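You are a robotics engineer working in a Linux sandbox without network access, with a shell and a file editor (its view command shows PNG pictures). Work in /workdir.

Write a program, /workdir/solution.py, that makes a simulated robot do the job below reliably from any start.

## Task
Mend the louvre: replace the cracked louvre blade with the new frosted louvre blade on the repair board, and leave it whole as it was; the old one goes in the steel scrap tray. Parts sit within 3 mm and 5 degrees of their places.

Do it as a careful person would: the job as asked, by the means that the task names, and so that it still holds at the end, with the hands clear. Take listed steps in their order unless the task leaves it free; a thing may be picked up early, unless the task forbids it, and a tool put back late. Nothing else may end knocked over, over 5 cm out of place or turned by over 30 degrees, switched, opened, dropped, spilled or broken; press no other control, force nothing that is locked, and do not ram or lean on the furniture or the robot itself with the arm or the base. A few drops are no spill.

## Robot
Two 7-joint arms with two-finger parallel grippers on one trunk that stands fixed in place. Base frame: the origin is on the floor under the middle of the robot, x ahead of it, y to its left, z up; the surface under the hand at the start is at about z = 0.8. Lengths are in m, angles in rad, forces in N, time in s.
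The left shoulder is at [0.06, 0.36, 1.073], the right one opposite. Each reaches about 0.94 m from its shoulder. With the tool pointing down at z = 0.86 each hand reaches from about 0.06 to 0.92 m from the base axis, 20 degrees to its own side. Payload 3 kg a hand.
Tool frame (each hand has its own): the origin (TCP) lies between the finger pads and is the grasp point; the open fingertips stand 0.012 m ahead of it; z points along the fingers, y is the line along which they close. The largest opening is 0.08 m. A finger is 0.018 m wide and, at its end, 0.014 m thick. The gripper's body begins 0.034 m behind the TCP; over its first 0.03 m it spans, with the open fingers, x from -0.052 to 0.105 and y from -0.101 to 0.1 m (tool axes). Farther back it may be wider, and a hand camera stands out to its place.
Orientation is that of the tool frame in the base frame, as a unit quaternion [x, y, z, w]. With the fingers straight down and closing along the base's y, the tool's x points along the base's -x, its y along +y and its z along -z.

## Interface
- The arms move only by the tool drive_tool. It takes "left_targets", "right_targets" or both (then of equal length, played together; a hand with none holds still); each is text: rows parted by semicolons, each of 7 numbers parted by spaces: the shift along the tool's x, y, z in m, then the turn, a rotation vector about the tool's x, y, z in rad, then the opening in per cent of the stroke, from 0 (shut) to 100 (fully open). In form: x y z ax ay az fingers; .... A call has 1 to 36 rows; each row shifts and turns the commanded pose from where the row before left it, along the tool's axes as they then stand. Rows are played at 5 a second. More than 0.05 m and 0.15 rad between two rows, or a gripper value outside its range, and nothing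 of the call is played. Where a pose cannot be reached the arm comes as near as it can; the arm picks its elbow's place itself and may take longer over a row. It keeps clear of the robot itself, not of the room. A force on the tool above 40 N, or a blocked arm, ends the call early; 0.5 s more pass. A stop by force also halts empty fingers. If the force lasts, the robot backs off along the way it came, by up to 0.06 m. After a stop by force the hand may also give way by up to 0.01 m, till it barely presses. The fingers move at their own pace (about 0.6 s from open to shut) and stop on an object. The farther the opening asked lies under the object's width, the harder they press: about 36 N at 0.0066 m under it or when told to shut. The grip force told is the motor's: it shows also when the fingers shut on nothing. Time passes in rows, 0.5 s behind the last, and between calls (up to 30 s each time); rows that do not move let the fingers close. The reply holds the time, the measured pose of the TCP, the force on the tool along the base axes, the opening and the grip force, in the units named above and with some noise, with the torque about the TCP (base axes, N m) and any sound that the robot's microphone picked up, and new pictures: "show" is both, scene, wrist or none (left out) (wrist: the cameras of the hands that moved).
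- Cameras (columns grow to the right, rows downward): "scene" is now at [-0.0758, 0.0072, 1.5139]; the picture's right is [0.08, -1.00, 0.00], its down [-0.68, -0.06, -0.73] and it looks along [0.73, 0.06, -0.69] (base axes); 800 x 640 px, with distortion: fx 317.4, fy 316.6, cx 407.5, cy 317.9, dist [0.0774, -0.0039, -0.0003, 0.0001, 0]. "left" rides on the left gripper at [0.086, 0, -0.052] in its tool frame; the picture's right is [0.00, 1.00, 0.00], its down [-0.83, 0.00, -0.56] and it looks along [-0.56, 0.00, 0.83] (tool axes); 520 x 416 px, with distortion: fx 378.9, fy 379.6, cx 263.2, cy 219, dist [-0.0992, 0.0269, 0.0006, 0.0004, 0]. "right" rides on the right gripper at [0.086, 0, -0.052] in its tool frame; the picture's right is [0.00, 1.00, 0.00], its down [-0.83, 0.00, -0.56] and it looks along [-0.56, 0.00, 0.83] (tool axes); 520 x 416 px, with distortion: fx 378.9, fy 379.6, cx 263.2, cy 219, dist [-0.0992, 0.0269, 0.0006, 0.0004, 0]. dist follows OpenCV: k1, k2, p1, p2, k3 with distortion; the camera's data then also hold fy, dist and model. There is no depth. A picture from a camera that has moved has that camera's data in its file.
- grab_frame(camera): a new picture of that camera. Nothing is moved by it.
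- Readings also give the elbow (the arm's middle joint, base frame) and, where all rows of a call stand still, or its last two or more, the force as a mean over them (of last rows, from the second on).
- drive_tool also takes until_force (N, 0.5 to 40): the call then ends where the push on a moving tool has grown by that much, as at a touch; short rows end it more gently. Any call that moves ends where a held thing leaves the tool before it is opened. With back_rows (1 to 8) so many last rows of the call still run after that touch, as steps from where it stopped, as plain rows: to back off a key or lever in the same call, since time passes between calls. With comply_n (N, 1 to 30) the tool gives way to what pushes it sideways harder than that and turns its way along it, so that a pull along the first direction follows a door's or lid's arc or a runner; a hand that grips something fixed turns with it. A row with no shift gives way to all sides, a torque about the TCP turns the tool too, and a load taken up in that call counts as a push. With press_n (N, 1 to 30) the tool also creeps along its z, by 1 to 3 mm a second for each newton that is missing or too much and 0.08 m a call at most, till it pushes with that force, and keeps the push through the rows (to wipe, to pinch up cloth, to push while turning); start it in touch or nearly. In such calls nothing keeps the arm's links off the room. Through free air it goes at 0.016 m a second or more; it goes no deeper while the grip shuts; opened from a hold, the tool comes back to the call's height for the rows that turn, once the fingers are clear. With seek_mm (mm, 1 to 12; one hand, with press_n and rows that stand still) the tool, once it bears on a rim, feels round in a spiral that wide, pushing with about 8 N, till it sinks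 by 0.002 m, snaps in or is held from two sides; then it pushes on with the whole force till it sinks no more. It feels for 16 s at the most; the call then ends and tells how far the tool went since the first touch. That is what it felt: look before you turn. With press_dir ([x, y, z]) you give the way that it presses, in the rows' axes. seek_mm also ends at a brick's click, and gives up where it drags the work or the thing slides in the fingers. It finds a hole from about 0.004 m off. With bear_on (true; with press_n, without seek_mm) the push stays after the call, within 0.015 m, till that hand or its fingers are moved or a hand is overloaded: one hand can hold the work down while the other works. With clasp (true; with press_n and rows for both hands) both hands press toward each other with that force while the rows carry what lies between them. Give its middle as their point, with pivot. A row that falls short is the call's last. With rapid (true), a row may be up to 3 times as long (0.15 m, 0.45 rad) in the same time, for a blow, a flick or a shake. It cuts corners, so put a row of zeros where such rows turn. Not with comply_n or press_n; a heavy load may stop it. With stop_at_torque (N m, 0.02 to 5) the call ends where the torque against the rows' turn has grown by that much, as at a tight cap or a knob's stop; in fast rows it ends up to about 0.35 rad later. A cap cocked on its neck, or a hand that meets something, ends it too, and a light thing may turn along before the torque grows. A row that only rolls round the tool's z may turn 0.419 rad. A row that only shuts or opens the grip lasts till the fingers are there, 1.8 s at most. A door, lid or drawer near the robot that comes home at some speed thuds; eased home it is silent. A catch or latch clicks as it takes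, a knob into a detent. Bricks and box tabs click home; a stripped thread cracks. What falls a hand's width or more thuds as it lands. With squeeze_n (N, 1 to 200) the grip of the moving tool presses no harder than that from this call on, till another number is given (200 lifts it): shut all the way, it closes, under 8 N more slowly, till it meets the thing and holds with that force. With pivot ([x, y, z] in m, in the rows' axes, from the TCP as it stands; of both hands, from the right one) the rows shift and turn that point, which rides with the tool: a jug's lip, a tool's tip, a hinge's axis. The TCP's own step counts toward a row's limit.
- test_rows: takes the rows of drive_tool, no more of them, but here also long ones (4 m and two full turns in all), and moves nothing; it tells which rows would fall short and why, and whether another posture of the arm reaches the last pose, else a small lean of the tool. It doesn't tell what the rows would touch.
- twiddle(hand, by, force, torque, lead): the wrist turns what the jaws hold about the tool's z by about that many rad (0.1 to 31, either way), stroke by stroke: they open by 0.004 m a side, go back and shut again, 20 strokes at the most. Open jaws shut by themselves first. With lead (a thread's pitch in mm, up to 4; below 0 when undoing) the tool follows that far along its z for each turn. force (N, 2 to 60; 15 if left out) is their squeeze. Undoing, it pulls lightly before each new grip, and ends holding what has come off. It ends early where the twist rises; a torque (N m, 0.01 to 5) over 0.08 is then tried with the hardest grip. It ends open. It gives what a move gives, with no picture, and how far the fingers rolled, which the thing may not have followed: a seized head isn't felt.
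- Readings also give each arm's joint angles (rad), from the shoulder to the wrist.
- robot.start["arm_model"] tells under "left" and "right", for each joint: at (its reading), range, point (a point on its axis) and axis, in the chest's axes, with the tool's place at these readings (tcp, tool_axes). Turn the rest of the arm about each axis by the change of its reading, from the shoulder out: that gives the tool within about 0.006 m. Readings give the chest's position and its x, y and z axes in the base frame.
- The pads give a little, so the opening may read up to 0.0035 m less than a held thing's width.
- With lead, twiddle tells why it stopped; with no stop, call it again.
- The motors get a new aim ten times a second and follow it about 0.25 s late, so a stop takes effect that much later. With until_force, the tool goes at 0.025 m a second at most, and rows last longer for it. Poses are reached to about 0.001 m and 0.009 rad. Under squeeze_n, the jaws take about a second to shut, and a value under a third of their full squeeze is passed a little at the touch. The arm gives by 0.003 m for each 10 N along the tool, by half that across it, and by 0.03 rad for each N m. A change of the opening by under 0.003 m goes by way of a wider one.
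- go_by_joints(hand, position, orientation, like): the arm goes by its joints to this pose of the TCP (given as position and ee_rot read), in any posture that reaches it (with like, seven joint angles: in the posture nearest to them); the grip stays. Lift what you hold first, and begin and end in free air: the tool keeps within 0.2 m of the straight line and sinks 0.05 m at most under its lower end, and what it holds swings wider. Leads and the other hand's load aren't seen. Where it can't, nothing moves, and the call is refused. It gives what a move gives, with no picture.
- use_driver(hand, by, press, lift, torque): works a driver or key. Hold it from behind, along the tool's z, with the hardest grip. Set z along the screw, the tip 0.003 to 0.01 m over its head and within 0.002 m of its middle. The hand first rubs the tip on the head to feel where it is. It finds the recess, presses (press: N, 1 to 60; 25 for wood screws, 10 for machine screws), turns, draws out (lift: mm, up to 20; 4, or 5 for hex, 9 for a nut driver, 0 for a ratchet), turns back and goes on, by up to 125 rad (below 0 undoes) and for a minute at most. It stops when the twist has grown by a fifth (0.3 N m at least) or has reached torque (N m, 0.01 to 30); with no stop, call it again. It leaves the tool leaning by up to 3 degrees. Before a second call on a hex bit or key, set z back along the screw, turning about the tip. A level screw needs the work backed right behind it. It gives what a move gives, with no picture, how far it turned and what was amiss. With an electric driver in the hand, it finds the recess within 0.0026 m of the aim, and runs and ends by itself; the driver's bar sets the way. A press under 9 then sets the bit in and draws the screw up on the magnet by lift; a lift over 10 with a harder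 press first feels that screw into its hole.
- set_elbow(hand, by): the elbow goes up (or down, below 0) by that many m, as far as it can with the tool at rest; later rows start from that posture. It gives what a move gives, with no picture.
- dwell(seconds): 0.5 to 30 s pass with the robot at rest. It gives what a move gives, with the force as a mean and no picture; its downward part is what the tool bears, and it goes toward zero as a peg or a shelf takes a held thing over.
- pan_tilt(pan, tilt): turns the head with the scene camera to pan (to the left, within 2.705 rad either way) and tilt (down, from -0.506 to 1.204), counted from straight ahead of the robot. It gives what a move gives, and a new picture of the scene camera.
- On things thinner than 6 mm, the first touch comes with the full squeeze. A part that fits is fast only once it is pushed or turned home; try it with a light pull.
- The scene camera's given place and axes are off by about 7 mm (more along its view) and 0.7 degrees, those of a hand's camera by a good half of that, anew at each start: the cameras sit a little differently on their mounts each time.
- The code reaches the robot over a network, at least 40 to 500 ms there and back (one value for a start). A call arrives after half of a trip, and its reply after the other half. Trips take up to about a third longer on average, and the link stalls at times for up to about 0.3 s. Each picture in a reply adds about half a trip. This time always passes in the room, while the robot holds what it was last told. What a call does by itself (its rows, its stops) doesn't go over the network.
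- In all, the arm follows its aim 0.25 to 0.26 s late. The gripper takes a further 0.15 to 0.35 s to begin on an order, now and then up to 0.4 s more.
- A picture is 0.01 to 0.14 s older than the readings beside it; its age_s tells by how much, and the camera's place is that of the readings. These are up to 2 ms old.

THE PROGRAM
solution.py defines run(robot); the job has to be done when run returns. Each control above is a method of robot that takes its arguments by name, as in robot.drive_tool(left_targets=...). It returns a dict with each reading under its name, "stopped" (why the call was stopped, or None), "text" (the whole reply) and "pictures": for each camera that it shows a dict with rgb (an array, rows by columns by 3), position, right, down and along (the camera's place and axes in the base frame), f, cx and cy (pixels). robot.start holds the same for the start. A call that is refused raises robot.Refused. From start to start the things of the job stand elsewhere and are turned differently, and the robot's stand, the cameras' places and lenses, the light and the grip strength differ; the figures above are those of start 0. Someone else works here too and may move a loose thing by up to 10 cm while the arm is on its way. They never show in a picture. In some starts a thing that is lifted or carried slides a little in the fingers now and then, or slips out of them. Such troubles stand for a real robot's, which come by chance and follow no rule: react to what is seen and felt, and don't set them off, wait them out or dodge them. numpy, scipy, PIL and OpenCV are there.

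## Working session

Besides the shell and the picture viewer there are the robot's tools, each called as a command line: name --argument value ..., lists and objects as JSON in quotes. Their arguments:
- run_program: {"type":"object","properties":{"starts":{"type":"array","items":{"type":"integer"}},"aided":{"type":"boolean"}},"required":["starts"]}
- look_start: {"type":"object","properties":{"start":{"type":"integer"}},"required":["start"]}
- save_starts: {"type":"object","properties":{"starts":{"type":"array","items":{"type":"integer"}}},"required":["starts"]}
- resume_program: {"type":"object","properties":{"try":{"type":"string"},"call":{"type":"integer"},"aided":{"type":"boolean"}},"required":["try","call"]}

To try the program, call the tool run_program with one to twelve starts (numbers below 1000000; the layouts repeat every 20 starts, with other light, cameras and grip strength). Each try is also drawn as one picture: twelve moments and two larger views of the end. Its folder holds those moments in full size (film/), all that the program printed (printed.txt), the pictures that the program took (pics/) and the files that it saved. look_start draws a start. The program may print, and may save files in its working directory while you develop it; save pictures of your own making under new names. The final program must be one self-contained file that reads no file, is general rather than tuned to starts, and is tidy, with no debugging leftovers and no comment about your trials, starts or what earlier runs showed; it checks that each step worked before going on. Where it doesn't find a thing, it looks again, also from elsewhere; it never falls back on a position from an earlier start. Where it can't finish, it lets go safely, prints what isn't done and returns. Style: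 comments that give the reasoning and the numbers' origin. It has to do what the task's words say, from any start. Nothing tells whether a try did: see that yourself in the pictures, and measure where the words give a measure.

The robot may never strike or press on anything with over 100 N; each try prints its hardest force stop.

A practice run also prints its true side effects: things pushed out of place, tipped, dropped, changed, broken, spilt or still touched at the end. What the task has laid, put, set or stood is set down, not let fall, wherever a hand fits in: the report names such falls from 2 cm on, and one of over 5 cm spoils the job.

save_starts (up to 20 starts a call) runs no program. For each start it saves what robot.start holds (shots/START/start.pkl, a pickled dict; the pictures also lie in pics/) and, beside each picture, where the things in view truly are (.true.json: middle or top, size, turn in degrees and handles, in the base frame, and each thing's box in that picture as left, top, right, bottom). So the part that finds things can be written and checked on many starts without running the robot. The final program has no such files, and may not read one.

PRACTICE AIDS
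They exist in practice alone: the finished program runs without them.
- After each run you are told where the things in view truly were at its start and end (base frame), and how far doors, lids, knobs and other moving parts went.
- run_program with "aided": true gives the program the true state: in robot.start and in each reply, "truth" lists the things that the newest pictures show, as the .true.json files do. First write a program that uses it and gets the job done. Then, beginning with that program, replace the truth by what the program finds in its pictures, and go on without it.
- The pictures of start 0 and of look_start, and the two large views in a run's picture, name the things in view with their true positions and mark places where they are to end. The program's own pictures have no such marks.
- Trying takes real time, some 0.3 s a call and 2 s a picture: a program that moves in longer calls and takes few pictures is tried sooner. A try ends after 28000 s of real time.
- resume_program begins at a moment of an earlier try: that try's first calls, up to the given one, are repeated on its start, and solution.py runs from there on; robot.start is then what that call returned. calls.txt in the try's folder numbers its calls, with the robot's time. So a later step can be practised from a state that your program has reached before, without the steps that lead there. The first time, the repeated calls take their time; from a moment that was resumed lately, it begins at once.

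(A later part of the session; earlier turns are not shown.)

```bash
cd /workdir && cat src/c_hand.py src/z_run.py
```

```text
# ---------------------------------------------------------------- moving

# The frame of the pads' middle plane, its z along their closing line.
PADS = tool_axes(EY, EZ)
# Along rows an arm keeps whatever posture it drifts into, so each stage sets out from a known one
# (joint angles, the same for either arm). By the arm's model, the elbow has to be out for the wrist
# to bend back toward the slots, and up for work from above, or the shoulder turns over on the way.
ELBOW_UP = [0.3, -0.7, -0.25, 2.4, -0.15, 1.5, 0.0]
ELBOW_OUT = [0.9, -1.0, -1.0, 2.3, -0.7, 1.6, 0.0]


class Hand:
    """One arm. aim is where its tool was last told to be, pose where it was last read.
    What it holds is load (a shape), at the pose grip in the tool frame."""

    def __init__(self, robot, side):
        self.robot, self.side = robot, side
        self.out = 1 if side == "left" else -1
        self.read(robot.start)
        self.aim, self.opening = self.pose, min(self.gap, STROKE)
        self.load, self.grip, self.width = [], np.eye(4), 0.0

    def read(self, reply):
        turn = Rotation.from_quat(reply[self.side + "_ee_rot"]).as_matrix()
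        self.pose = pose(reply[self.side + "_position"], turn)
        self.gap = reply[self.side + "_finger_gap"]

    @property
    def shape(self):
        return placed(self.pose, hand_shape(self.gap))

    @property
    def held(self):
        """The load's pose in the base frame."""
        return self.pose @ self.grip

    def rows(self, steps):
        """(pose, opening) pairs as the rows that lead through them from the aim."""
        rows = []
        for start, (goal, opening) in zip([self.aim] + [goal for goal, _ in steps], steps):
            step = inv(start) @ goal
            rows.append(" ".join(f"{n:.6f}" for n in (*step[:3, 3], *rotvec(step), 100 * opening / STROKE)))
        return {self.side + "_targets": "; ".join(rows)}

    def reaches(self, *way):
        """Whether the arm, from its present posture, can follow the tool through these poses."""
        return "fall short" not in self.robot.test_rows(**self.rows([(goal, self.opening) for goal in way]))["text"]

    def play(self, steps, **options):
        """Drive through (pose, opening) pairs, one row each; returns why it was stopped, if so."""
        for first in range(0, len(steps), 36):
            some = steps[first:first + 36]
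            reply = self.robot.drive_tool(**self.rows(some), **options)
            self.read(reply)
            self.aim, self.opening = some[-1]
            if reply["stopped"]:
                self.aim = self.pose
                return reply["stopped"]
        return None

    def steps(self, way, step, turn=0.13):
        """Rows of at most step (m) and turn (rad) through the poses of way."""
        out = []
        for start, goal in zip([self.aim, *way], way):
            distance, angle = difference(start, goal)
            count = int(max(1, np.ceil(distance / step), np.ceil(angle / turn)))
            out += [(between(start, goal, (k + 1) / count), self.opening) for k in range(count)]
        return out

    def go(self, *way, step=0.035, opening=None):
        """Move through free air and come to rest; empty fingers take the opening on the way."""
        if opening is not None and not self.load:
            self.opening = opening
        self.check_arrival(self.play(self.steps([*way, way[-1]], step)))

    def swing(self, goal, posture):
        """Move through free air by the joints, to end near that posture; along rows if it can't."""
        try:
            reply = self.robot.go_by_joints(hand=self.side, position=goal[:3, 3].tolist(), like=posture,
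                                            orientation=Rotation.from_matrix(goal[:3, :3]).as_quat().tolist())
        except self.robot.Refused:
            return self.go(goal)
        self.read(reply)
        self.aim = self.pose if reply["stopped"] else goal
        self.check_arrival(reply["stopped"])

    def check_arrival(self, stopped):
        self.check_load()
        distance, angle = difference(self.pose, self.aim)
        if stopped or distance > 0.01 or angle > 0.05:
            self.aim = self.pose
            raise Failed(f"the {self.side} hand did not get where it was sent ({stopped or 'out of reach'})")

    def settle(self):
        """Take out what the tool is off its aim, about 1 mm after a long move. Turns of less
        than 0.005 rad are left, as the joints stick at first and would then overshoot."""
        goal, self.aim = self.aim, self.pose
        if difference(self.pose, goal)[1] < 0.005:
            self.aim = pose(self.pose[:3, 3], goal[:3, :3])
        self.go(goal)

    def feel(self, *way, force=3.0, step=3 * MM):
        """Creep along way; True if a touch ended it. The louvre only slides at 5 N or more."""
        stopped = self.play(self.steps(way, step, 0.03), until_force=force)
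        self.check_load()
        return stopped is not None

    def lower_into(self, goal, depth, hops):
        """Lower the load into a hole that deep, the tool ending at goal; True if it is past the rim.
        The joints stick and jump by about the 1 mm that the parts have of play, so it takes several
        hops, numbered along a sunflower spiral that reaches 1.4 mm from goal at the 16th."""
        for hop in hops:
            line = shift(*0.35 * MM * np.sqrt(hop) * np.array([np.cos(2.4 * hop), np.sin(2.4 * hop)])) @ goal
            self.go(shift(z=depth + 0.005) @ line, step=0.005)
            self.settle()
            self.feel(shift(z=-0.003) @ line, step=2 * MM)
            height = self.pose[2, 3] - goal[2, 3]
            # The arm gives by up to 3 mm on the rim. Lower than that, a stop is only a rub on a side.
            if height < depth - 0.0035:
                if height > 0.0015:
                    self.feel(shift(z=-height - 0.003) @ self.aim, force=6, step=2 * MM)
                return True
            self.go(shift(z=0.005) @ self.aim)
        return False

    def fingers(self, opening, squeeze=200):
        """Open or shut on the spot; four rows and the call's end outlast the fingers' travel."""
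        self.play([(self.aim, opening)] * 4, squeeze_n=squeeze)

    def take(self, shape, place, width):
        """Note what the shut fingers hold; False if the gap is not that thing's width."""
        if abs(self.gap - width) > 3 * MM:
            return False
        self.load, self.width = shape, width
        self.grip = PADS @ levelled(inv(self.pose @ PADS) @ place, 0)
        return True

    def let_go(self, opening):
        self.load = []
        self.fingers(opening)

    def check_load(self):
        if self.load and self.gap < self.width - 3 * MM:
            self.load = []
            raise Slipped(f"a part slipped out of the {self.side} hand")


def looking(eye, target, down):
    """The tool pose from which its camera looks from eye at target, with down low in the picture."""
    along = unit(np.subtract(target, eye))
    right = unit(np.cross(down, along))
    return pose(eye, np.column_stack([right, np.cross(along, right), along])) @ inv(CAMERA_ON_TOOL)


def run(robot):
    job = Job(robot)
    try:
        job.survey()
        job.lift_keeper(job.left)
        job.pull_old_blade()
        job.scrap_old_blade()
        job.refit_keeper(job.left)
        job.lift_keeper(job.right)
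        job.take_new_blade()
        job.insert_blade(job.left)
        job.refit_keeper(job.right)
    except (Failed, robot.Refused) as why:
        print("Stopped:", why)
        job.give_up()
    for done, what in ((job.scrapped, "the cracked blade lying in the scrap tray"),
                       (job.mended, "the new blade in the louvre"), (job.keeper_in, "the keeper in its place")):
        if not done:
            print("Not done:", what)
```

```bash
cd /workdir && sed -n 1,290p src/d_job.py
```

```text
# ---------------------------------------------------------------- the job

KEEPER_WIDTH = 0.016
BLADE_THICKNESS = 0.005
# A part in the fingers may slide or turn between the pads, but they keep its middle plane.
HELD = (4 * MM, 4 * MM, 0.7 * MM, 0.006, 0.006, 0.06)
# The keeper is held from above, as deep as the gripper's body allows (4 mm over its top).
ON_KEEPER = shift(z=0.211) @ DOWN
# Blades are carried with the TCP this far inside their edge, so that a slide doesn't lose them.
DEPTH = 0.015
# The blade above and the frame's head overhang a slot. A hand in line with the slot has to keep its
# TCP this far in front of the seated blade; it reaches DEPTH only by pointing flatter than the slot.
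STANDOFF, FLATTER = 0.015, 20 * DEG
# So light a pinch lets the hand turn against a blade in the rails, and still holds its 1.7 N.
PINCH = 6


def attempts(problem, count=3):
    """The tries of a loop that is left on success; it fails if they run out."""
    yield from range(count)
    raise Failed(problem)


def at_blade(hand, depth, flatter=0.0):
    """The tool in a blade's frame: fingers across its front edge, the TCP depth inside that edge.
    Each hand turns its camera to its own side, which its wrist reaches with the elbow up."""
    return shift(x=depth - BLADE_HALF_WIDTH) @ turned(EY, -flatter) @ tool_axes(EX, hand.out * EZ)


def facing(hand, position, outward, down):
    """The tool in the louvre's frame (y to the hand's own side), turned outward and pointing down."""
    return (pose(np.multiply(position, (1, hand.out, 1)), outward * hand.out * EZ) @ turned(EY, down)
            @ at_blade(hand, BLADE_HALF_WIDTH))


def deepest(hand, seat, depth, least):
    """How deep, up to depth, the hand can reach over a seated blade's edge, and how much flatter it
    points there. Its wrist can't bend back enough where the fingers point away from the shoulder."""
    def flatter(deep):
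        return FLATTER * (deep + STANDOFF) / (DEPTH + STANDOFF)

    for deep in np.arange(depth, least, -0.004):
        if hand.reaches(seat @ at_blade(hand, deep, flatter(deep) + 3 * DEG)):
            return deep, flatter(deep)
    return least, flatter(least)


def leaning(angle):
    """The tool pointing left and down at this angle, its camera toward the robot."""
    return tool_axes((0, np.cos(angle), -np.sin(angle)), (0, np.sin(angle), np.cos(angle)))


OVER_TRAY = shift(-0.08, -0.015, 0.30) @ leaning(85 * DEG)


class Job:
    def __init__(self, robot):
        self.robot = robot
        self.left, self.right = Hand(robot, "left"), Hand(robot, "right")
        self.mounts = {camera: mount_prior(0.2 * MM, 0.0007) for camera in ("left", "right")}
        self.louvre = self.rack = self.tray = self.slot = None
        self.blades, self.keeper_in = {0, 1, 2}, True
        self.scrapped = self.mended = False
        self.way_to_rack = self.racked_at = None

    @property
    def louvre_boxes(self):
        return louvre_shape(self.blades, self.keeper_in)

    @property
    def seat(self):
        return self.louvre @ SEATS[self.slot]

    def other(self, hand):
        return self.left if hand is self.right else self.right

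    def loads(self, but=None):
        return [b for hand in (self.left, self.right) if hand is not but for b in placed(hand.held, hand.load)]

    # ------------------------------------------------------------ places for the hands

    def rest(self, hand, posture=ELBOW_UP):
        """Up and out of the other arm's way. From 1.17 m, a blade that hangs 65 mm under the TCP clears
        the frame even if the tool sinks on the way by the 50 mm that a move by the joints may."""
        middle = 0.0 if self.louvre is None else self.louvre[1, 3]
        hand.go(shift(z=max(0, 1.17 - hand.aim[2, 3])) @ hand.aim)
        hand.swing(pose((0.40, middle + 0.40 * hand.out, 1.2)) @ DOWN, posture)

    def way_round(self, hand):
        """From in front of the slots to pointing down, a blade's half length clear of the louvre.
        The tool turns outward on the way, so that the wrist never has to pass through straight."""
        return [self.louvre @ facing(hand, (-0.165, 0.12, 0.22), 45 * DEG, 42 * DEG),
                self.louvre @ facing(hand, (-0.145, 0.13, 0.345), 45 * DEG, 90 * DEG)]

    def aside(self, hand, farther=0.0):
        """Where a hand waits with the keeper, turned so that its camera has the slots in view."""
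        out = 0.21 + farther
        return self.louvre @ pose((-0.13, out * hand.out, 0.37), (0, 0, -hand.out * np.arctan(out / 0.45))) @ DOWN

    # ------------------------------------------------------------ looking

    def look(self, hand):
        """A view from a hand at rest. The camera's pose is taken from the tool's reading, by which
        the hand is steered: the one that comes with the picture strays from that by up to 3 mm."""
        reply = self.robot.dwell(seconds=0.5)
        self.left.read(reply)
        self.right.read(reply)
        picture = self.robot.grab_frame(camera=hand.side)["pictures"][hand.side]
        return View(hand.side, picture, hand.pose @ CAMERA_ON_TOOL, self.mounts[hand.side][0],
                    hand.shape[:4] + self.other(hand).shape)

    def locate(self, view, boxes, guess, others=()):
        """A standing thing's pose, or None: fitted from where it was, else sought ever wider round
        there. A right fit has 0.7 to 0.9 of its outline borne out, a wrong one 0.35 at most."""
        others = [*others, *self.loads()]
        target = Target(boxes, guess, STANDING)
        fit([view], [target], self.mounts, others=others)
        if view.support(target.shape, others) > 0.62 and difference(guess, target.pose)[0] < 2 * MM:
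            return levelled(target.pose, BOARD_Z)
        for reach, swing in ((0.02, 4 * DEG), (0.12, 30 * DEG)):
            if find(view, target, self.mounts, (reach, reach, 0), swing, others) > 0.5:
                return levelled(target.pose, BOARD_Z)
        return None

    def see_louvre(self, hand):
        """Bring the louvre's pose up to date, from farther back if need be; returns the view."""
        for attempt in attempts("the louvre was not seen"):
            if attempt:
                hand.go(hand.aim @ shift(z=-0.04))
            view = self.look(hand)
            found = self.locate(view, self.louvre_boxes, self.louvre)
            if found is not None:
                self.louvre = found
                return view

    def approach(self, hand, place):
        """Go to a place by the louvre and look, until the louvre is where it was expected."""
        for _ in attempts("the louvre keeps moving"):
            hand.go(self.louvre @ place)
            self.see_louvre(hand)
            if difference(hand.pose, self.louvre @ place)[0] < 0.012:
                return

    def measure(self, holder):
        """Find out how the load lies in holder's fingers now, and where the louvre is."""
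        for attempt in attempts("the part in the fingers was not seen"):
            if attempt:
                self.other(holder).go(shift(z=0.02) @ self.other(holder).aim)
            across, own = self.see_louvre(self.other(holder)), self.look(holder)
            louvre = Target(self.louvre_boxes, self.louvre, STANDING)
            pads = holder.pose @ PADS
            in_pads = levelled(inv(pads) @ holder.held, 0)
            part = Target(placed(in_pads, holder.load), pads, HELD)
            if fit_part(own, across, louvre, part, self.mounts, self.loads(but=holder), seek=True) > 0.5:
                self.louvre, holder.grip = louvre.pose, inv(holder.pose) @ part.pose @ in_pads
                return

    def sits(self, hand, boxes, place):
        """Whether a part that is not yet counted to the louvre is within the task's 3 mm and
        5 degrees of its place there."""
        across, own = self.see_louvre(self.other(hand)), self.look(hand)
        louvre = Target(self.louvre_boxes, self.louvre, STANDING)
        part = Target(boxes, self.louvre @ place, (2 * MM, 2 * MM, 2 * MM, 0.02, 0.02, 0.02))
        support = fit_part(own, across, louvre, part, self.mounts, self.loads(but=hand), seek=False)
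        distance, angle = difference(louvre.pose @ place, part.pose)
        return support > 0.4 and distance < 3 * MM and angle < 5 * DEG

    def glance(self):
        """Rough places from the head's camera. The rack is to the louvre's left, and the tray on
        the other side of the board, 0.42 m from the rack."""
        reply = self.robot.start
        for attempt in attempts("no louvre was seen", 4):
            if attempt:
                self.rest(self.left)
                self.rest(self.right)
                reply = self.robot.pan_tilt(pan=(0.0, 0.3, -0.3)[attempt - 1], tilt=0.8)
            scene = head_view(reply)
            self.louvre = spot_louvre(scene)
            if self.louvre is not None:
                break
        self.rack = search(scene, RACK + RACK_BLOCK + placed(RACK_SEAT, BLADE), pose(self.louvre[:3, 3] + 0.2 * EY),
                           (0.12, 0.10, 0), 15 * DEG, placed(self.louvre, self.louvre_boxes), keep=1)[0]
        self.tray = self.rack @ shift(y=-0.42)

    def survey(self):
        """Each hand looks at the louvre from above and along the slots. That gives its place, the
        cracked blade and, as the parts have only 1 mm of play, how each camera sits on its mount."""
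        self.glance()
        self.rest(self.left)
        self.rest(self.right)
        views, places = [], []
        for hand in (self.right, self.left):
            overview = looking((-0.20, 0.06 * hand.out, 0.37), (0, 0.03 * hand.out, 0.11), EX)
            near = facing(hand, (-0.15, 0, 0.23), 30 * DEG, 45 * DEG)
            for place in (overview, near):
                view, found = self.first_look(hand, place)
                views.append(view)
                places.append(found)
            hand.go(self.louvre @ shift(-0.13, 0.04 * hand.out, 0.33) @ DOWN)
            if hand is self.right:
                self.rest(hand, ELBOW_OUT)
        place, errors = hand_eye(views, places)
        louvre = Target(self.louvre_boxes, place, STANDING)
        guesses = {side: (error, np.diag(HAND_MOUNT ** 2)) for side, error in errors.items()}
        self.mounts = fit(views, [louvre], guesses, (2.5, 1.5, 1.5))
        self.louvre = levelled(louvre.pose, BOARD_Z)
        self.slot = cracked_slot(views[::2], self.louvre)

    def first_look(self, hand, place):
        """A view from a place by the louvre, and the louvre's pose in it with height and tilt
        left free, since the camera's error is not known yet."""
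        fine = (0.012, 0.012, 0.008), 2 * DEG
        for attempt in attempts("the louvre was not seen"):
            hand.go(self.louvre @ shift(0, 0.01 * attempt * hand.out, 0.015 * attempt) @ place, opening=STROKE)
            view = self.look(hand)
            louvre = Target(self.louvre_boxes, self.louvre, (20 * MM, 20 * MM, 6 * MM, 0.01, 0.01, 0.2))
            for reach, swing in (fine, ((0.03, 0.03, 0.008), 5 * DEG), ((0.12, 0.12, 0), 30 * DEG), fine):
                if find(view, louvre, self.mounts, reach, swing) > 0.62:
                    self.louvre = levelled(louvre.pose, BOARD_Z)
                    return view, louvre.pose

    # ------------------------------------------------------------ the keeper

    def lift_keeper(self, hand):
        top = KEEPER_SEAT @ ON_KEEPER
        for _ in attempts("the keeper could not be gripped and lifted", 4):
            hand.go(self.louvre @ shift(-0.04, 0, 0.08) @ top, opening=0.04)
            self.approach(hand, shift(z=0.06) @ top)
            hand.go(self.louvre @ shift(z=0.048) @ top)
            hand.settle()
            # A keeper that has slipped may stand on the socket's rim; the gripper's body meets it there.
            raised = SOCKET_DEPTH * hand.feel(self.louvre @ top)
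            grasp = self.louvre @ shift(z=raised) @ top
            if difference(hand.pose, grasp)[0] < 0.01:
                if raised:
                    hand.go(grasp)
                hand.fingers(0)
                if hand.take(KEEPER, grasp @ inv(ON_KEEPER), KEEPER_WIDTH):
                    self.keeper_in = False
                    with suppress(Slipped):
                        # Socket and pin let go after 12 mm; the rest allows for a slide in the fingers.
                        hand.go(shift(z=0.024) @ hand.aim, step=0.006)
                        hand.go(self.louvre @ shift(z=0.06) @ top, self.louvre @ shift(-0.08, 0, 0.08) @ top,
                                self.aside(hand), step=0.02)
                        return
            hand.fingers(0.04)
            hand.go(shift(z=0.05) @ hand.aim, step=0.015)

    def seat_keeper(self, hand):
        """Lower the keeper into its socket and over its pin, the other hand watching from the side."""
        other = self.other(hand)

        def holding(out=0.0, high=0.0):
            return self.louvre @ shift(-out, 0, high) @ KEEPER_SEAT @ inv(hand.grip)

        hand.go(self.aside(hand), step=0.02)
        self.see_louvre(hand)
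        hand.go(holding(0.08, 0.08), holding(0.03, 0.05), step=0.02)
        eye = (-0.045 - 0.025 * other.out, -0.062 + 0.283 * other.out, 0.35)
        other.go(self.louvre @ looking(eye, (-0.04, -0.062, 0.125), EZ), opening=STROKE)
        self.measure(hand)
        for attempt in attempts("the keeper would not go into its socket", 6):
            hand.go(holding(0.001, SOCKET_DEPTH + 0.007), step=0.006)
            self.measure(hand)
            if hand.lower_into(holding(), SOCKET_DEPTH, range(3 * attempt, 3 * attempt + 3)):
                if self.sits(hand, KEEPER, KEEPER_SEAT):
                    break
                hand.go(shift(z=0.02) @ hand.aim, step=0.005)
        hand.let_go(0.04)
        hand.go(shift(z=0.06) @ hand.aim, step=0.015)
        self.keeper_in = self.sits(hand, KEEPER, KEEPER_SEAT)
        self.rest(other)
        self.rest(hand)

    def refit_keeper(self, hand):
        """Seat the keeper, and take it up anew if it slips or doesn't stay."""
        for attempt in attempts("the keeper did not stay in its socket"):
            if attempt:
                self.rest(self.other(hand))
                self.lift_keeper(hand)
            with suppress(Slipped):
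                self.seat_keeper(hand)
            if self.keeper_in:
                return

    # ------------------------------------------------------------ the cracked blade

    def pull_old_blade(self):
```

```bash
cd /workdir && sed -n 290,545p src/d_job.py
```

```text
    def pull_old_blade(self):
        hand = self.right
        self.see_louvre(self.left)
        hand.go(*self.way_round(hand)[::-1], self.seat @ at_blade(hand, -0.06), opening=0.025)
        for _ in attempts("the cracked blade could not be gripped and drawn out", 4):
            self.approach(hand, SEATS[self.slot] @ at_blade(hand, -0.045))
            depth, flatter = deepest(hand, self.seat, DEPTH, -0.004)
            hand.go(self.seat @ at_blade(hand, -0.02, flatter), step=0.015)
            hand.settle()
            if hand.feel(self.seat @ at_blade(hand, depth, flatter)):
                hand.go(shift(*self.seat[:3, 0] * -0.003) @ hand.aim)
            hand.fingers(0, squeeze=PINCH)
            if hand.gap > BLADE_THICKNESS - 3 * MM:
                drawn = self.seat @ shift(x=-depth - STANDOFF)
                # The fingers close by 6 mm as they come in line, which the robot may take for a loss
                # and end the call; the second move finishes the turn then.
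                hand.play(hand.steps([drawn @ at_blade(hand, depth)], 0.002))
                hand.go(drawn @ at_blade(hand, depth), step=0.002)
                hand.fingers(0)
                if hand.take(BLADE, drawn, BLADE_THICKNESS):
                    # A blade that slips while still in its rails runs back home, and is taken again.
                    with suppress(Slipped):
                        hand.go(self.seat @ shift(x=-0.095) @ at_blade(hand, depth), step=0.006)
                        break
            hand.fingers(0.025)
        self.blades.remove(self.slot)

    def see_tray(self):
        """Look down on the tray from above it, until two looks agree on its place."""
        last, others = None, placed(self.louvre, self.louvre_boxes)
        for attempt in attempts("the tray was not seen", 6):
            self.right.go(self.tray @ shift(0, -0.012 * (attempt % 3), 0.02 * attempt) @ OVER_TRAY, step=0.025)
            found = spot_tray(self.look(self.right), self.tray, others + self.loads())
            if found is not None:
                self.tray = found
                if last is not None and difference(last, found)[0] < 6 * MM and difference(last, found)[1] < 3 * DEG:
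                    self.tray = between(last, found, 0.5)
                    return
            last = found

    def lay_in_tray(self):
        """Stand the blade on the tray's floor, leaning, and let it down on the lower finger."""
        hand = self.right
        foot = self.tray @ shift(0, TRAY_HALF_WIDTH - 0.008, TRAY_FLOOR + 0.0015)
        # The last 40 mm run along the blade's plane, so its foot lands there however far it has slid.
        touch = foot @ leaning(57 * DEG) @ shift(z=DEPTH - 2 * BLADE_HALF_WIDTH)
        hand.go(shift(z=0.08) @ touch @ shift(z=-0.04), touch @ shift(z=-0.04), step=0.02)
        hand.feel(touch @ shift(z=0.006), force=3.5)
        hand.let_go(0.011)
        steps = []
        for share in np.linspace(0, 1, 14):
            tilt, gap = (54 - 32 * share) * DEG, min(0.028, 0.011 + 0.04 * share)
            edge = shift(0, -0.08 * np.cos(tilt), 0.08 * np.sin(tilt))
            steps.append((foot @ edge @ leaning((57 + 10 * share) * DEG) @ shift(y=gap / 2 - 0.002), gap))
        hand.play(hand.steps([steps[0][0]], 0.005) + steps)
        hand.go(hand.aim @ shift(z=-0.02), step=0.005)
        hand.go(shift(z=0.12) @ hand.aim)

    def scrap_old_blade(self):
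        hand = self.right
        try:
            hand.go(*self.way_round(hand), step=0.025)
            self.rest(hand)
            self.see_tray()
            self.lay_in_tray()
        except Slipped as why:
            # It may have landed in the tray all the same, and the louvre is to be mended in any case.
            print("Trouble:", why)
            self.withdraw(hand)
        lying = self.tray @ shift(0, 0.008, TRAY_FLOOR + BLADE_THICKNESS / 2) @ turned(EZ, 90 * DEG)
        for aside in (0, -0.03, 0.02):
            hand.go(self.tray @ shift(y=aside) @ OVER_TRAY, opening=STROKE)
            self.scrapped = find(self.look(hand), Target(BLADE, lying, STANDING), self.mounts, (0.025, 0.03, 0),
                                 10 * DEG, placed(self.tray, TRAY)) > 0.5
            if self.scrapped:
                break
        self.rest(hand)

    # ------------------------------------------------------------ the new blade

    def see_new_blade(self):
        """The new blade's pose in its rack, or None."""
        view, others = self.look(self.left), placed(self.louvre, self.louvre_boxes)
        found = self.locate(view, RACK + RACK_BLOCK + placed(RACK_SEAT, BLADE), self.rack, others)
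        if found is None:
            found = self.locate(view, RACK + RACK_BLOCK, self.rack, others)
        if found is None:
            return None
        rack = Target(RACK + RACK_BLOCK, found, STANDING)
        blade = Target(BLADE, found @ RACK_SEAT, (0.3 * MM, 20 * MM, 1 * MM, 0.015, 0.05, 0.002))
        if find(view, blade, self.mounts, (0, 0.1, 0), 0, others + rack.shape) < 0.5:
            return None
        fit([view], [rack, blade], self.mounts, others=others)
        self.rack = levelled(rack.pose, BOARD_Z)
        return inv(self.rack) @ blade.pose

    def still_there(self, hand, boxes, place):
        """Whether a thing shows within a few mm of where it was last seen."""
        others = placed(self.louvre, self.louvre_boxes)
        view, thing = self.look(hand), Target(boxes, place, (3 * MM, 3 * MM, 3 * MM, 0.015, 0.015, 0.015))
        fit([view], [thing], self.mounts, (8, 5, 3, 1.5, 1.5), others)
        return view.support(thing.shape, others) > 0.3

    def at_rack(self, racked, x, lean, up=0.0, aside=0.0):
        """The tool on the racked blade's top edge, at x along the rack, leaning away from the robot."""
        _, y, z = apply(racked, (-BLADE_HALF_WIDTH, 0, 0))
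        return self.rack @ shift(x, y + aside, z - DEPTH + up) @ turned(EY, lean) @ DOWN

    def place_at_rack(self, racked):
        """Where along the rack, and how far leaning, the hand has room beside the louvre. An upright
        hand has to stay in front of it, as the forearm hangs lower than the frame's head. Leaning
        lifts the forearm by 18 mm and takes the wrist away from the shoulder, but the blade then
        lies askew in the fingers. Things stand close behind the board, which limits x."""
        louvre, middle = placed(self.louvre, self.louvre_boxes), racked[0, 3]
        places = [(x, lean) for x in middle + np.arange(-0.085, 0.066, 0.005) for lean in (0, 22 * DEG)]
        for x, lean in sorted(places, key=lambda p: abs(p[0] - middle) + 0.1 * p[1]):
            low, high = (self.at_rack(racked, x, lean, up) for up in (0, 0.045))
            arm = placed(low, hand_shape(0.025)) + placed(high, hand_shape(0.025)) + forearm_shape(low)
            if (-0.09 < x < 0.07 and clearance(arm, louvre) > 0.008
                    and self.left.reaches(high, low, self.at_rack(racked, x - 0.032 * (x < middle - 0.015), lean))):
                return x, lean
        raise Failed("the louvre leaves no room to grip the new blade")

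    def take_new_blade(self):
        hand = self.left

        def grasp(along=0.0, up=0.0, aside=0.0):
            return self.at_rack(racked, x + along, lean, up, aside)

        def grip():
            hand.go(grasp(up=0.036))
            hand.settle()
            if hand.feel(grasp()):
                return False
            hand.fingers(0)
            # If the louvre keeps the hand from the blade's middle, the blade is drawn toward the
            # robot in short strokes, as far as the rack still carries it.
            middle = racked[0, 3]
            while middle - max(x, -0.055) > 0.015:
                stroke = min(middle - max(x, -0.055), 0.028)
                hand.go(grasp(0, 0.001), grasp(-stroke, 0.001), step=0.008)
                hand.fingers(0.025)
                hand.go(grasp(), step=0.015)
                hand.fingers(0)
                middle -= stroke
            return hand.take(BLADE, self.rack @ shift(x=middle - racked[0, 3]) @ racked, BLADE_THICKNESS)

        for attempt in attempts("the new blade could not be found and taken", 5):
            eye = (-0.15, 0.09 - 0.03 * (attempt % 2), 0.33 + 0.02 * attempt)
            hand.go(self.rack @ looking(eye, (0, 0, 0.04), EX), opening=STROKE)
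            racked = self.see_new_blade()
            if racked is None:
                continue
            x, lean = self.place_at_rack(racked)
            way_in = [grasp(0, 0.19, 0.06), grasp(0, 0.05, 0.06), grasp(0, 0.045)]
            hand.go(*way_in, opening=0.025, step=0.025)
            if self.still_there(hand, RACK + RACK_BLOCK + placed(racked, BLADE), self.rack) and grip():
                self.way_to_rack, self.racked_at = way_in, hand.pose
                # The rack lets go after 20 mm; the rest of the lift allows for a slide in the fingers.
                # A blade that slips out may drop back into it, and is then looked for again.
                with suppress(Slipped):
                    hand.go(grasp(up=0.045), step=0.008)
                    hand.go(*way_in[::-1], step=0.02)
                    break
            hand.fingers(0.025)
            hand.go(*way_in[::-1], step=0.025)

    def start_blade(self, hand):
        """Lead the blade between its rails, until the hand is as near the louvre as it can be in line."""
        other = self.other(hand)

        def holding(out, high=0.0):
            return self.seat @ shift(-out, 0, high) @ inv(hand.grip)

        self.see_louvre(other)
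        # The wrist, 0.21 m behind the TCP, is off toward the other hand if the blade was taken leaning.
        wrist = apply(inv(hand.grip), (0, 0, -0.21))
        other.go(self.aside(other, max(0, wrist[1] * other.out)), step=0.02)
        way = [place @ inv(hand.grip @ at_blade(hand, DEPTH)) for place in self.way_round(hand)[::-1]]
        hand.go(*way, holding(0.11), holding(0.10, 1.5 * MM), step=0.025)
        self.measure(hand)
        for _ in attempts("the blade would not go into its slot", 8):
            hand.go(holding(0.076, 1.5 * MM), step=0.006)
            self.measure(hand)
            hand.go(holding(0.074, 1.5 * MM), step=0.005)
            hand.settle()
            # A hand that is askew on the blade leads with a corner of its body, 27 mm to the side.
            tool = inv(hand.grip)
            last = STANDOFF + tool[0, 3] + BLADE_HALF_WIDTH + 0.027 * abs(tool[1, 2])
            # It passes high over the lower rails' ends, then sinks to the middle between the rails.
            # If it slips out in there, it runs home by itself.
            with suppress(Slipped):
                hand.feel(holding(0.056, 1.5 * MM), holding(0.053, 0.6 * MM), holding(last, 0.6 * MM), force=4)
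            if not hand.load or (inv(self.seat) @ hand.held)[0, 3] > -last - 0.008:
                return
            hand.go(shift(*self.seat[:3, 0] * -0.02) @ hand.aim, step=0.005)

    def insert_blade(self, hand):
        self.rest(hand, ELBOW_OUT)
        self.start_blade(hand)
        # A blade that is let go runs down its rails by itself, so it is led as near home as may be.
        along, aside, _ = inv(hand.grip)[:3, 3]
        line = self.seat @ shift(y=aside)
        depth, flatter = deepest(hand, line, min(along + BLADE_HALF_WIDTH - 0.002, DEPTH), -STANDOFF)
        if hand.load:
            hand.load = []
            hand.fingers(0, squeeze=PINCH)
            hand.go(line @ at_blade(hand, depth, flatter), step=0.002)
        hand.let_go(0.025)
        for attempt in attempts("the blade is not seen at home in its slot"):
            if attempt:
                hand.fingers(0)
                hand.feel(self.seat @ at_blade(hand, 0.002 - FINGERTIP, FLATTER / 4), step=1.5 * MM)
            hand.go(line @ at_blade(hand, -0.02, flatter), self.seat @ at_blade(hand, -0.05), step=0.01)
            if self.sits(hand, BLADE, SEATS[self.slot]):
                break
        self.blades.add(self.slot)
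        self.mended = hand is self.left  # the right hand only ever holds the cracked blade
        hand.go(*self.way_round(hand))
        self.rest(hand)

    # ------------------------------------------------------------ giving up

    def withdraw(self, hand):
        """Back along the fingers, which is the way out at the slots, keeper, rack and tray alike."""
        if hand.aim[2, 3] < 1.17:
            hand.go(hand.aim @ shift(z=-0.08), step=0.01)
        self.rest(hand)

    def put_back(self, hand):
        """Return the load to where it was taken from."""
        self.withdraw(hand)
        if hand.load is KEEPER:
            self.seat_keeper(hand)
        elif hand is self.right:
            self.insert_blade(hand)
        else:
            hand.go(*self.way_to_rack, step=0.025)
            hand.lower_into(self.racked_at, RACK_DEPTH, range(16))

    def give_up(self):
        """Empty the hands, the keeper last, and take them away. What won't go back is lowered where
        it is until something carries it. A part that is not yet a hand's load still lies in its place."""
        for hand in sorted((self.left, self.right), key=lambda h: h.load is KEEPER):
            with suppress(Failed, self.robot.Refused):
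                if hand.load:
                    self.put_back(hand)
            with suppress(Failed, self.robot.Refused):
                if not hand.load or hand.feel(shift(z=BOARD_Z - hand.aim[2, 3]) @ hand.aim, step=0.005):
                    hand.let_go(max(hand.opening, 0.025))
                self.withdraw(hand)
```

```bash
cd /workdir && cat dev/debug.py dev/inject.py dev/marks.py dev/summ.py; ls runs | tail -50
```

```text
# ======== development hooks
import pickle, sys, time, traceback
np.set_printoptions(suppress=True, precision=2, linewidth=220)
_OUT = []
def _p(*a): _OUT.append(' '.join(str(x) for x in a))
def _six(p): return np.r_[p[:3, 3] * 1e3, rotvec(p) * 1e3].round(1)
def _where():
    f = sys._getframe(2); names = []
    while f:
        if isinstance(f.f_locals.get('self'), Job) and f.f_code.co_name not in ('work', 'attempt'): names.append(f'{f.f_code.co_name}:{f.f_lineno}')
        f = f.f_back
    return '/'.join(names[::-1][:2])
class _Spy:
    def __init__(s, r): s.r = r; s.start = r.start; s.Refused = r.Refused; s.n = 0; s.pics = 0; s.log = [s.strip(r.start)]; s.seen = {}; s.lastq = {}; s.clock = 0; s.note(r.start); s.last = r.start
    def strip(s, rep): return {k: ({c: {a: b for a, b in p.items() if a != 'rgb'} for c, p in v.items()} if k == 'pictures' else v) for k, v in rep.items()}
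    def note(s, rep):
        for h in ('left', 'right'):
            if h + '_joint angles' in rep: s.lastq[h] = rep[h + '_joint angles']; s.clock = rep['clock']
        for t in rep.get('truth') or []:
            nm = t['name']
            if nm in ('louvre frame', 'steel scrap tray', 'repair board'):
                v = np.array(list(t.get('centre', t.get('top')))[:2] + [t['yaw'] / 1000]) * 1e3
                if nm not in s.seen or np.abs(v - s.seen[nm]).max() > 1.5: _p('   TRUTH', nm, v); s.seen[nm] = v
    def __getattr__(s, k):
        fn = getattr(s.r, k)
        def call(**a):
            try: rep = fn(**a)
            except s.Refused as e: _p('   SAID refused', k, _where(), str(e)[:200]); raise
            s.n += 1; rep.setdefault('pictures', {}); s.pics += len(rep['pictures']); s.last = rep; s.log.append(s.strip(rep)); s.note(rep)
            if rep['pictures']: _p('   pic', s.pics, list(rep['pictures']), 'call', s.n)
            snd = [l for l in rep['text'].split('\n') if any(w in l for w in ('sound', 'hear', 'microphone', 'short', 'reach'))]
            if snd and 'every row is in reach' not in snd: _p('   SAID', s.n, snd)
            return rep
        return call
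_play = Hand.play
def _play2(self, steps, **o):
    r = _play(self, steps, **o); rep = self.robot.last; s = self.side
    _p(f"#{self.robot.n} t{rep['clock']} {_where()} {s[0]} rows {len(steps)} at {self.pose[:3,3]*1e3} err {_six(inv(steps[-1][0]) @ self.pose)} F {rep[s+'_contact_force']} gap {self.gap} q {np.round(rep[s+'_joint angles'],1)}", (r or '')[:110])
    return r
Hand.play = _play2
_sw = Hand.swing
def _sw2(self, goal, posture):
    s = self.side; q0 = self.robot.lastq.get(s); t0 = self.robot.clock
    _sw(self, goal, posture); rep = self.robot.last
    _p(f"#{self.robot.n} t{rep['clock']} {_where()} {s[0]} JOINTS {np.round(q0,1)} -> {np.round(rep[s+'_joint angles'],1)} in {rep['clock']-t0:.1f}s", rep['stopped'] or '')
Hand.swing = _sw2
_fit, _find, _IN = fit, find, []
def _note(kind, views, targets, oth, t0):
    for t in targets:
        rest = [b for u in targets if u is not t for b in u.shape] + oth
        _p('  ', kind, _where(), [v.camera[0] + str(getattr(v, 'n', '')) for v in views], len(t.boxes), 'at', t.pose[:3, 3] * 1e3, round(heading(t.pose) / DEG, 2), 'moved', _six(inv(t.guess) @ t.pose), 'sup', [round(v.support(t.shape, rest), 2) for v in views], '%.1fs' % (time.time() - t0))
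    _FITS.append(([(getattr(v, 'n', 0), v.camera, v.mount, v.in_the_way, v.told) for v in views], [(t.boxes, t.guess, t.spread, t.pose) for t in targets], oth))
def fit(views, targets, mounts, *a, **k):
    t0 = time.time(); r = _fit(views, targets, mounts, *a, **k)
    if _IN: return r
    _note('fit', views, targets, list(k.get('others', a[1] if len(a) > 1 else ())), t0)
    if len(views) > 2: _p('   mounts', {c: (m[0] * 1e3, np.sqrt(np.diag(m[1])) * 1e3) for c, m in r.items() if c != 'scene'})
    return r
def find(view, target, mounts, reach, swing, others=(), *a, **k):
    t0 = time.time(); _IN.append(1)
    try: r = _find(view, target, mounts, reach, swing, others, *a, **k)
    finally: _IN.pop()
    _note('find%.0f' % (reach[0] * 1e3), [view], [target], list(others), t0)
    return r
_FITS = []
_vinit = View.__init__
def _vinit2(self, *a, **k): _vinit(self, *a, **k); self.n = _SPY[0].pics if _SPY else 0
View.__init__ = _vinit2
_finit = Failed.__init__
def _finit2(self, *a): _finit(self, *a); _p('   FAILED', _where(), a)
Failed.__init__ = _finit2
_SPY = []
_run = run
def run(robot):
    spy = _Spy(robot); _SPY[:] = [spy]
    try: _run(spy)
    except Exception: traceback.print_exc(file=sys.stdout)
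    pickle.dump((spy.log, _FITS), open('log.pkl', 'wb')); open('dbg.txt', 'w').write('\n'.join(_OUT) + '\n')

# ======== fault injection (development only)
import collections
_N = collections.Counter()
def _scenario():
    x = [t for t in _SPY[0].start['truth'] if t['name'] == 'louvre frame'][0]['centre']
    return _SCEN.get(min(_SCEN, key=lambda k: np.hypot(k[0] - x[0], k[1] - x[1])))
_SCEN = {(0.422, 0.075): 'slips', (0.5, 0.039): 'slips2', (0.559, 0.05): 'rack', (0.535, -0.001): 'slot', (0.515, -0.056): 'rim', (0.515, 0.058): 'rack'}
def _drop(h, back):
    _p('   SAID inject drop', _where())
    h.play([(h.aim, h.width + 0.006)] * 4); h.play(h.steps([h.aim @ shift(z=-back)], 0.01)); h.play([(h.aim, 0)] * 4); h.check_load()
_go, _feel, _lower = Hand.go, Hand.feel, Hand.lower_into
def _go2(h, *way, **k):
    who = sys._getframe(1).f_code.co_name; sc = _scenario()
    if h.load and sc.startswith('slips'):
        key = (who, h.side); _N[key] += 1
        if who == 'lift_keeper' and _N[key] == 1:
            _go(h, *way, **k)
            if h.side == 'right': _go(h, shift(0.001 if sc == 'slips' else -0.002, 0.003 if sc == 'slips' else 0, -0.004) @ h.aim)
            elif sc == 'slips2': _go(h, shift(z=0.02) @ h.aim, step=0.006)
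            _drop(h, 0.05)
        if who == 'pull_old_blade' and _N[key] == 1:
            _go(h, h.aim @ shift(z=-0.015 if sc == 'slips' else -0.035), step=0.006); _drop(h, 0.03)
        if who == 'take_new_blade' and _N[key] == 1:
            _go(h, shift(z=0.012 if sc == 'slips' else 0.03) @ h.aim, step=0.006); _drop(h, 0.03)
        if who == 'lay_in_tray' and _N[key] == 1 and sc == 'slips2':
            _go(h, *way, **k); _drop(h, 0.01)
    return _go(h, *way, **k)
def _feel2(h, *way, **k):
    who = sys._getframe(1).f_code.co_name; sc = _scenario()
    if who == 'start_blade' and sc.startswith('slips'):
        _feel(h, *way[:2], way[1] @ shift(z=0.012), **k); _drop(h, 0.0)
    if who == 'start_blade' and sc == 'rack': _feel(h, way[0], **k); raise Failed('injected')
    return _feel(h, *way, **k)
def _lower2(h, goal, depth, hops):
    if _scenario() == 'rim':
        _N['rim'] += 1
        if _N['rim'] % 2 == 0: raise Failed('injected')
        return _lower(h, shift(y=0.003) @ goal, depth, range(1))
    return _lower(h, goal, depth, hops)
Hand.go, Hand.feel, Hand.lower_into = _go2, _feel2, _lower2
_st = spot_tray
def spot_tray(*a): return None if _scenario() == 'slot' else _st(*a)
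from lib import *
face = np.stack(np.meshgrid(np.arange(-36, 37), np.arange(-76, 77, 2), [3]), -1).reshape(-1, 3) * MM
for run in sorted(glob.glob('/workdir/runs/0[12]*_start*')):
    try: log,fits=pickle.load(open(run+'/log.pkl','rb'))
    except Exception: continue
    F=[f for f in fits if len(f[0])==4]
    if not F or len(F[0][0][0])<5: continue
    F=F[0]; fs=sorted(glob.glob(run+'/pics/*.png')); lou=F[1][0][3]; shape=placed(lou,louvre_shape()); out=[]
    V=[View(v[1],loadpic(fs[v[0]+2]),v[4],v[2],v[3]) for v in F[0]]
    for use in (V[::2],V[1::2]):
        m=[]
        for seat in SEATS:
            p=apply(lou@seat,face); c=np.vstack([v.colours(p)[v.sees(p,shape)] for v in use]); m.append(np.mean(warmth(c))+np.std(warmth(c)) if len(c) else np.nan)
        out.append((np.array(m)*1e3).round(0))
    print(run[14:],*out, 'lead %.0f gap %.0f'%(out[0][1]-max(out[0][[0,2]]),abs(out[0][0]-out[0][2])))
# summ.py RUN : one line a start with the touches, retries and weak fits
import sys,re,glob,numpy as np
for f in sorted(sum([glob.glob('/workdir/runs/%03d_start*/dbg.txt'%int(a)) for a in sys.argv[1:]],[])):
    out=[]; low={}; finds=0
    for l in open(f):
        m=re.match(r'#(\d+) t\S+ (\S+) ([lr]) rows (\d+) at \[.*?\] err \[(.*?)\]',l)
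        if m and 'stopped' in l:
            e=np.array(m[5].split(),float); w=re.sub(r':\d+','',m[2]).split('/')[-1]
            if 'left the tool' in l: out.append('LEFT#%s(%s)'%(m[1],w))
            elif w!='lay_in_tray': out.append('%s%s%.0f'%(m[3],{'seat_keeper':'K','start_blade':'B'}.get(w,'<'+w+'>'),-e[2]))
        if 'FAILED' in l or 'SAID' in l: out.append(l.strip()[:110])
        m=re.search(r'JOINTS \[(.*?)\] -> .* in (\S+)s',l)
        if m and float(m[2])>4: out.append('swing%s %s'%(m[2],m[1]))
        m=re.match(r'\s+(fit|find\d+) (\S+) \[.*?\] (\d+) at .* sup \[(.*?)\]',l)
        if m:
            s=float(m[4].split(',')[-1]); k=re.sub(r':\d+','',m[2]).split('/')[-1]+m[3]
            if s<0.6: out.append('%s:%s %.2f'%(m[1],k,s))
            finds+=m[1] in('find120','find30')
    print(f.split('/')[3][4:],'wide' *finds,' '.join(out))
013_start37
013_start38
014_start30
014_start40
014_start41
014_start42
014_start43
014_start44
014_start45
014_start46
014_start47
014_start48
014_start49
014_start51
015_start37
015_start47
015_start54
015_start55
015_start57
015_start62
016_start57
017_start47
017_start52
017_start54
017_start55
017_start56
017_start57
017_start59
017_start61
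018_start8
019_start8
020_start40
020_start47
020_start50
020_start54
021_start40
021_start59
023_start40
024_start127
024_start130
024_start134
024_start135
024_start137
024_start40
025_start122
025_start126
025_start128
025_start132
025_start139
026_start134
```

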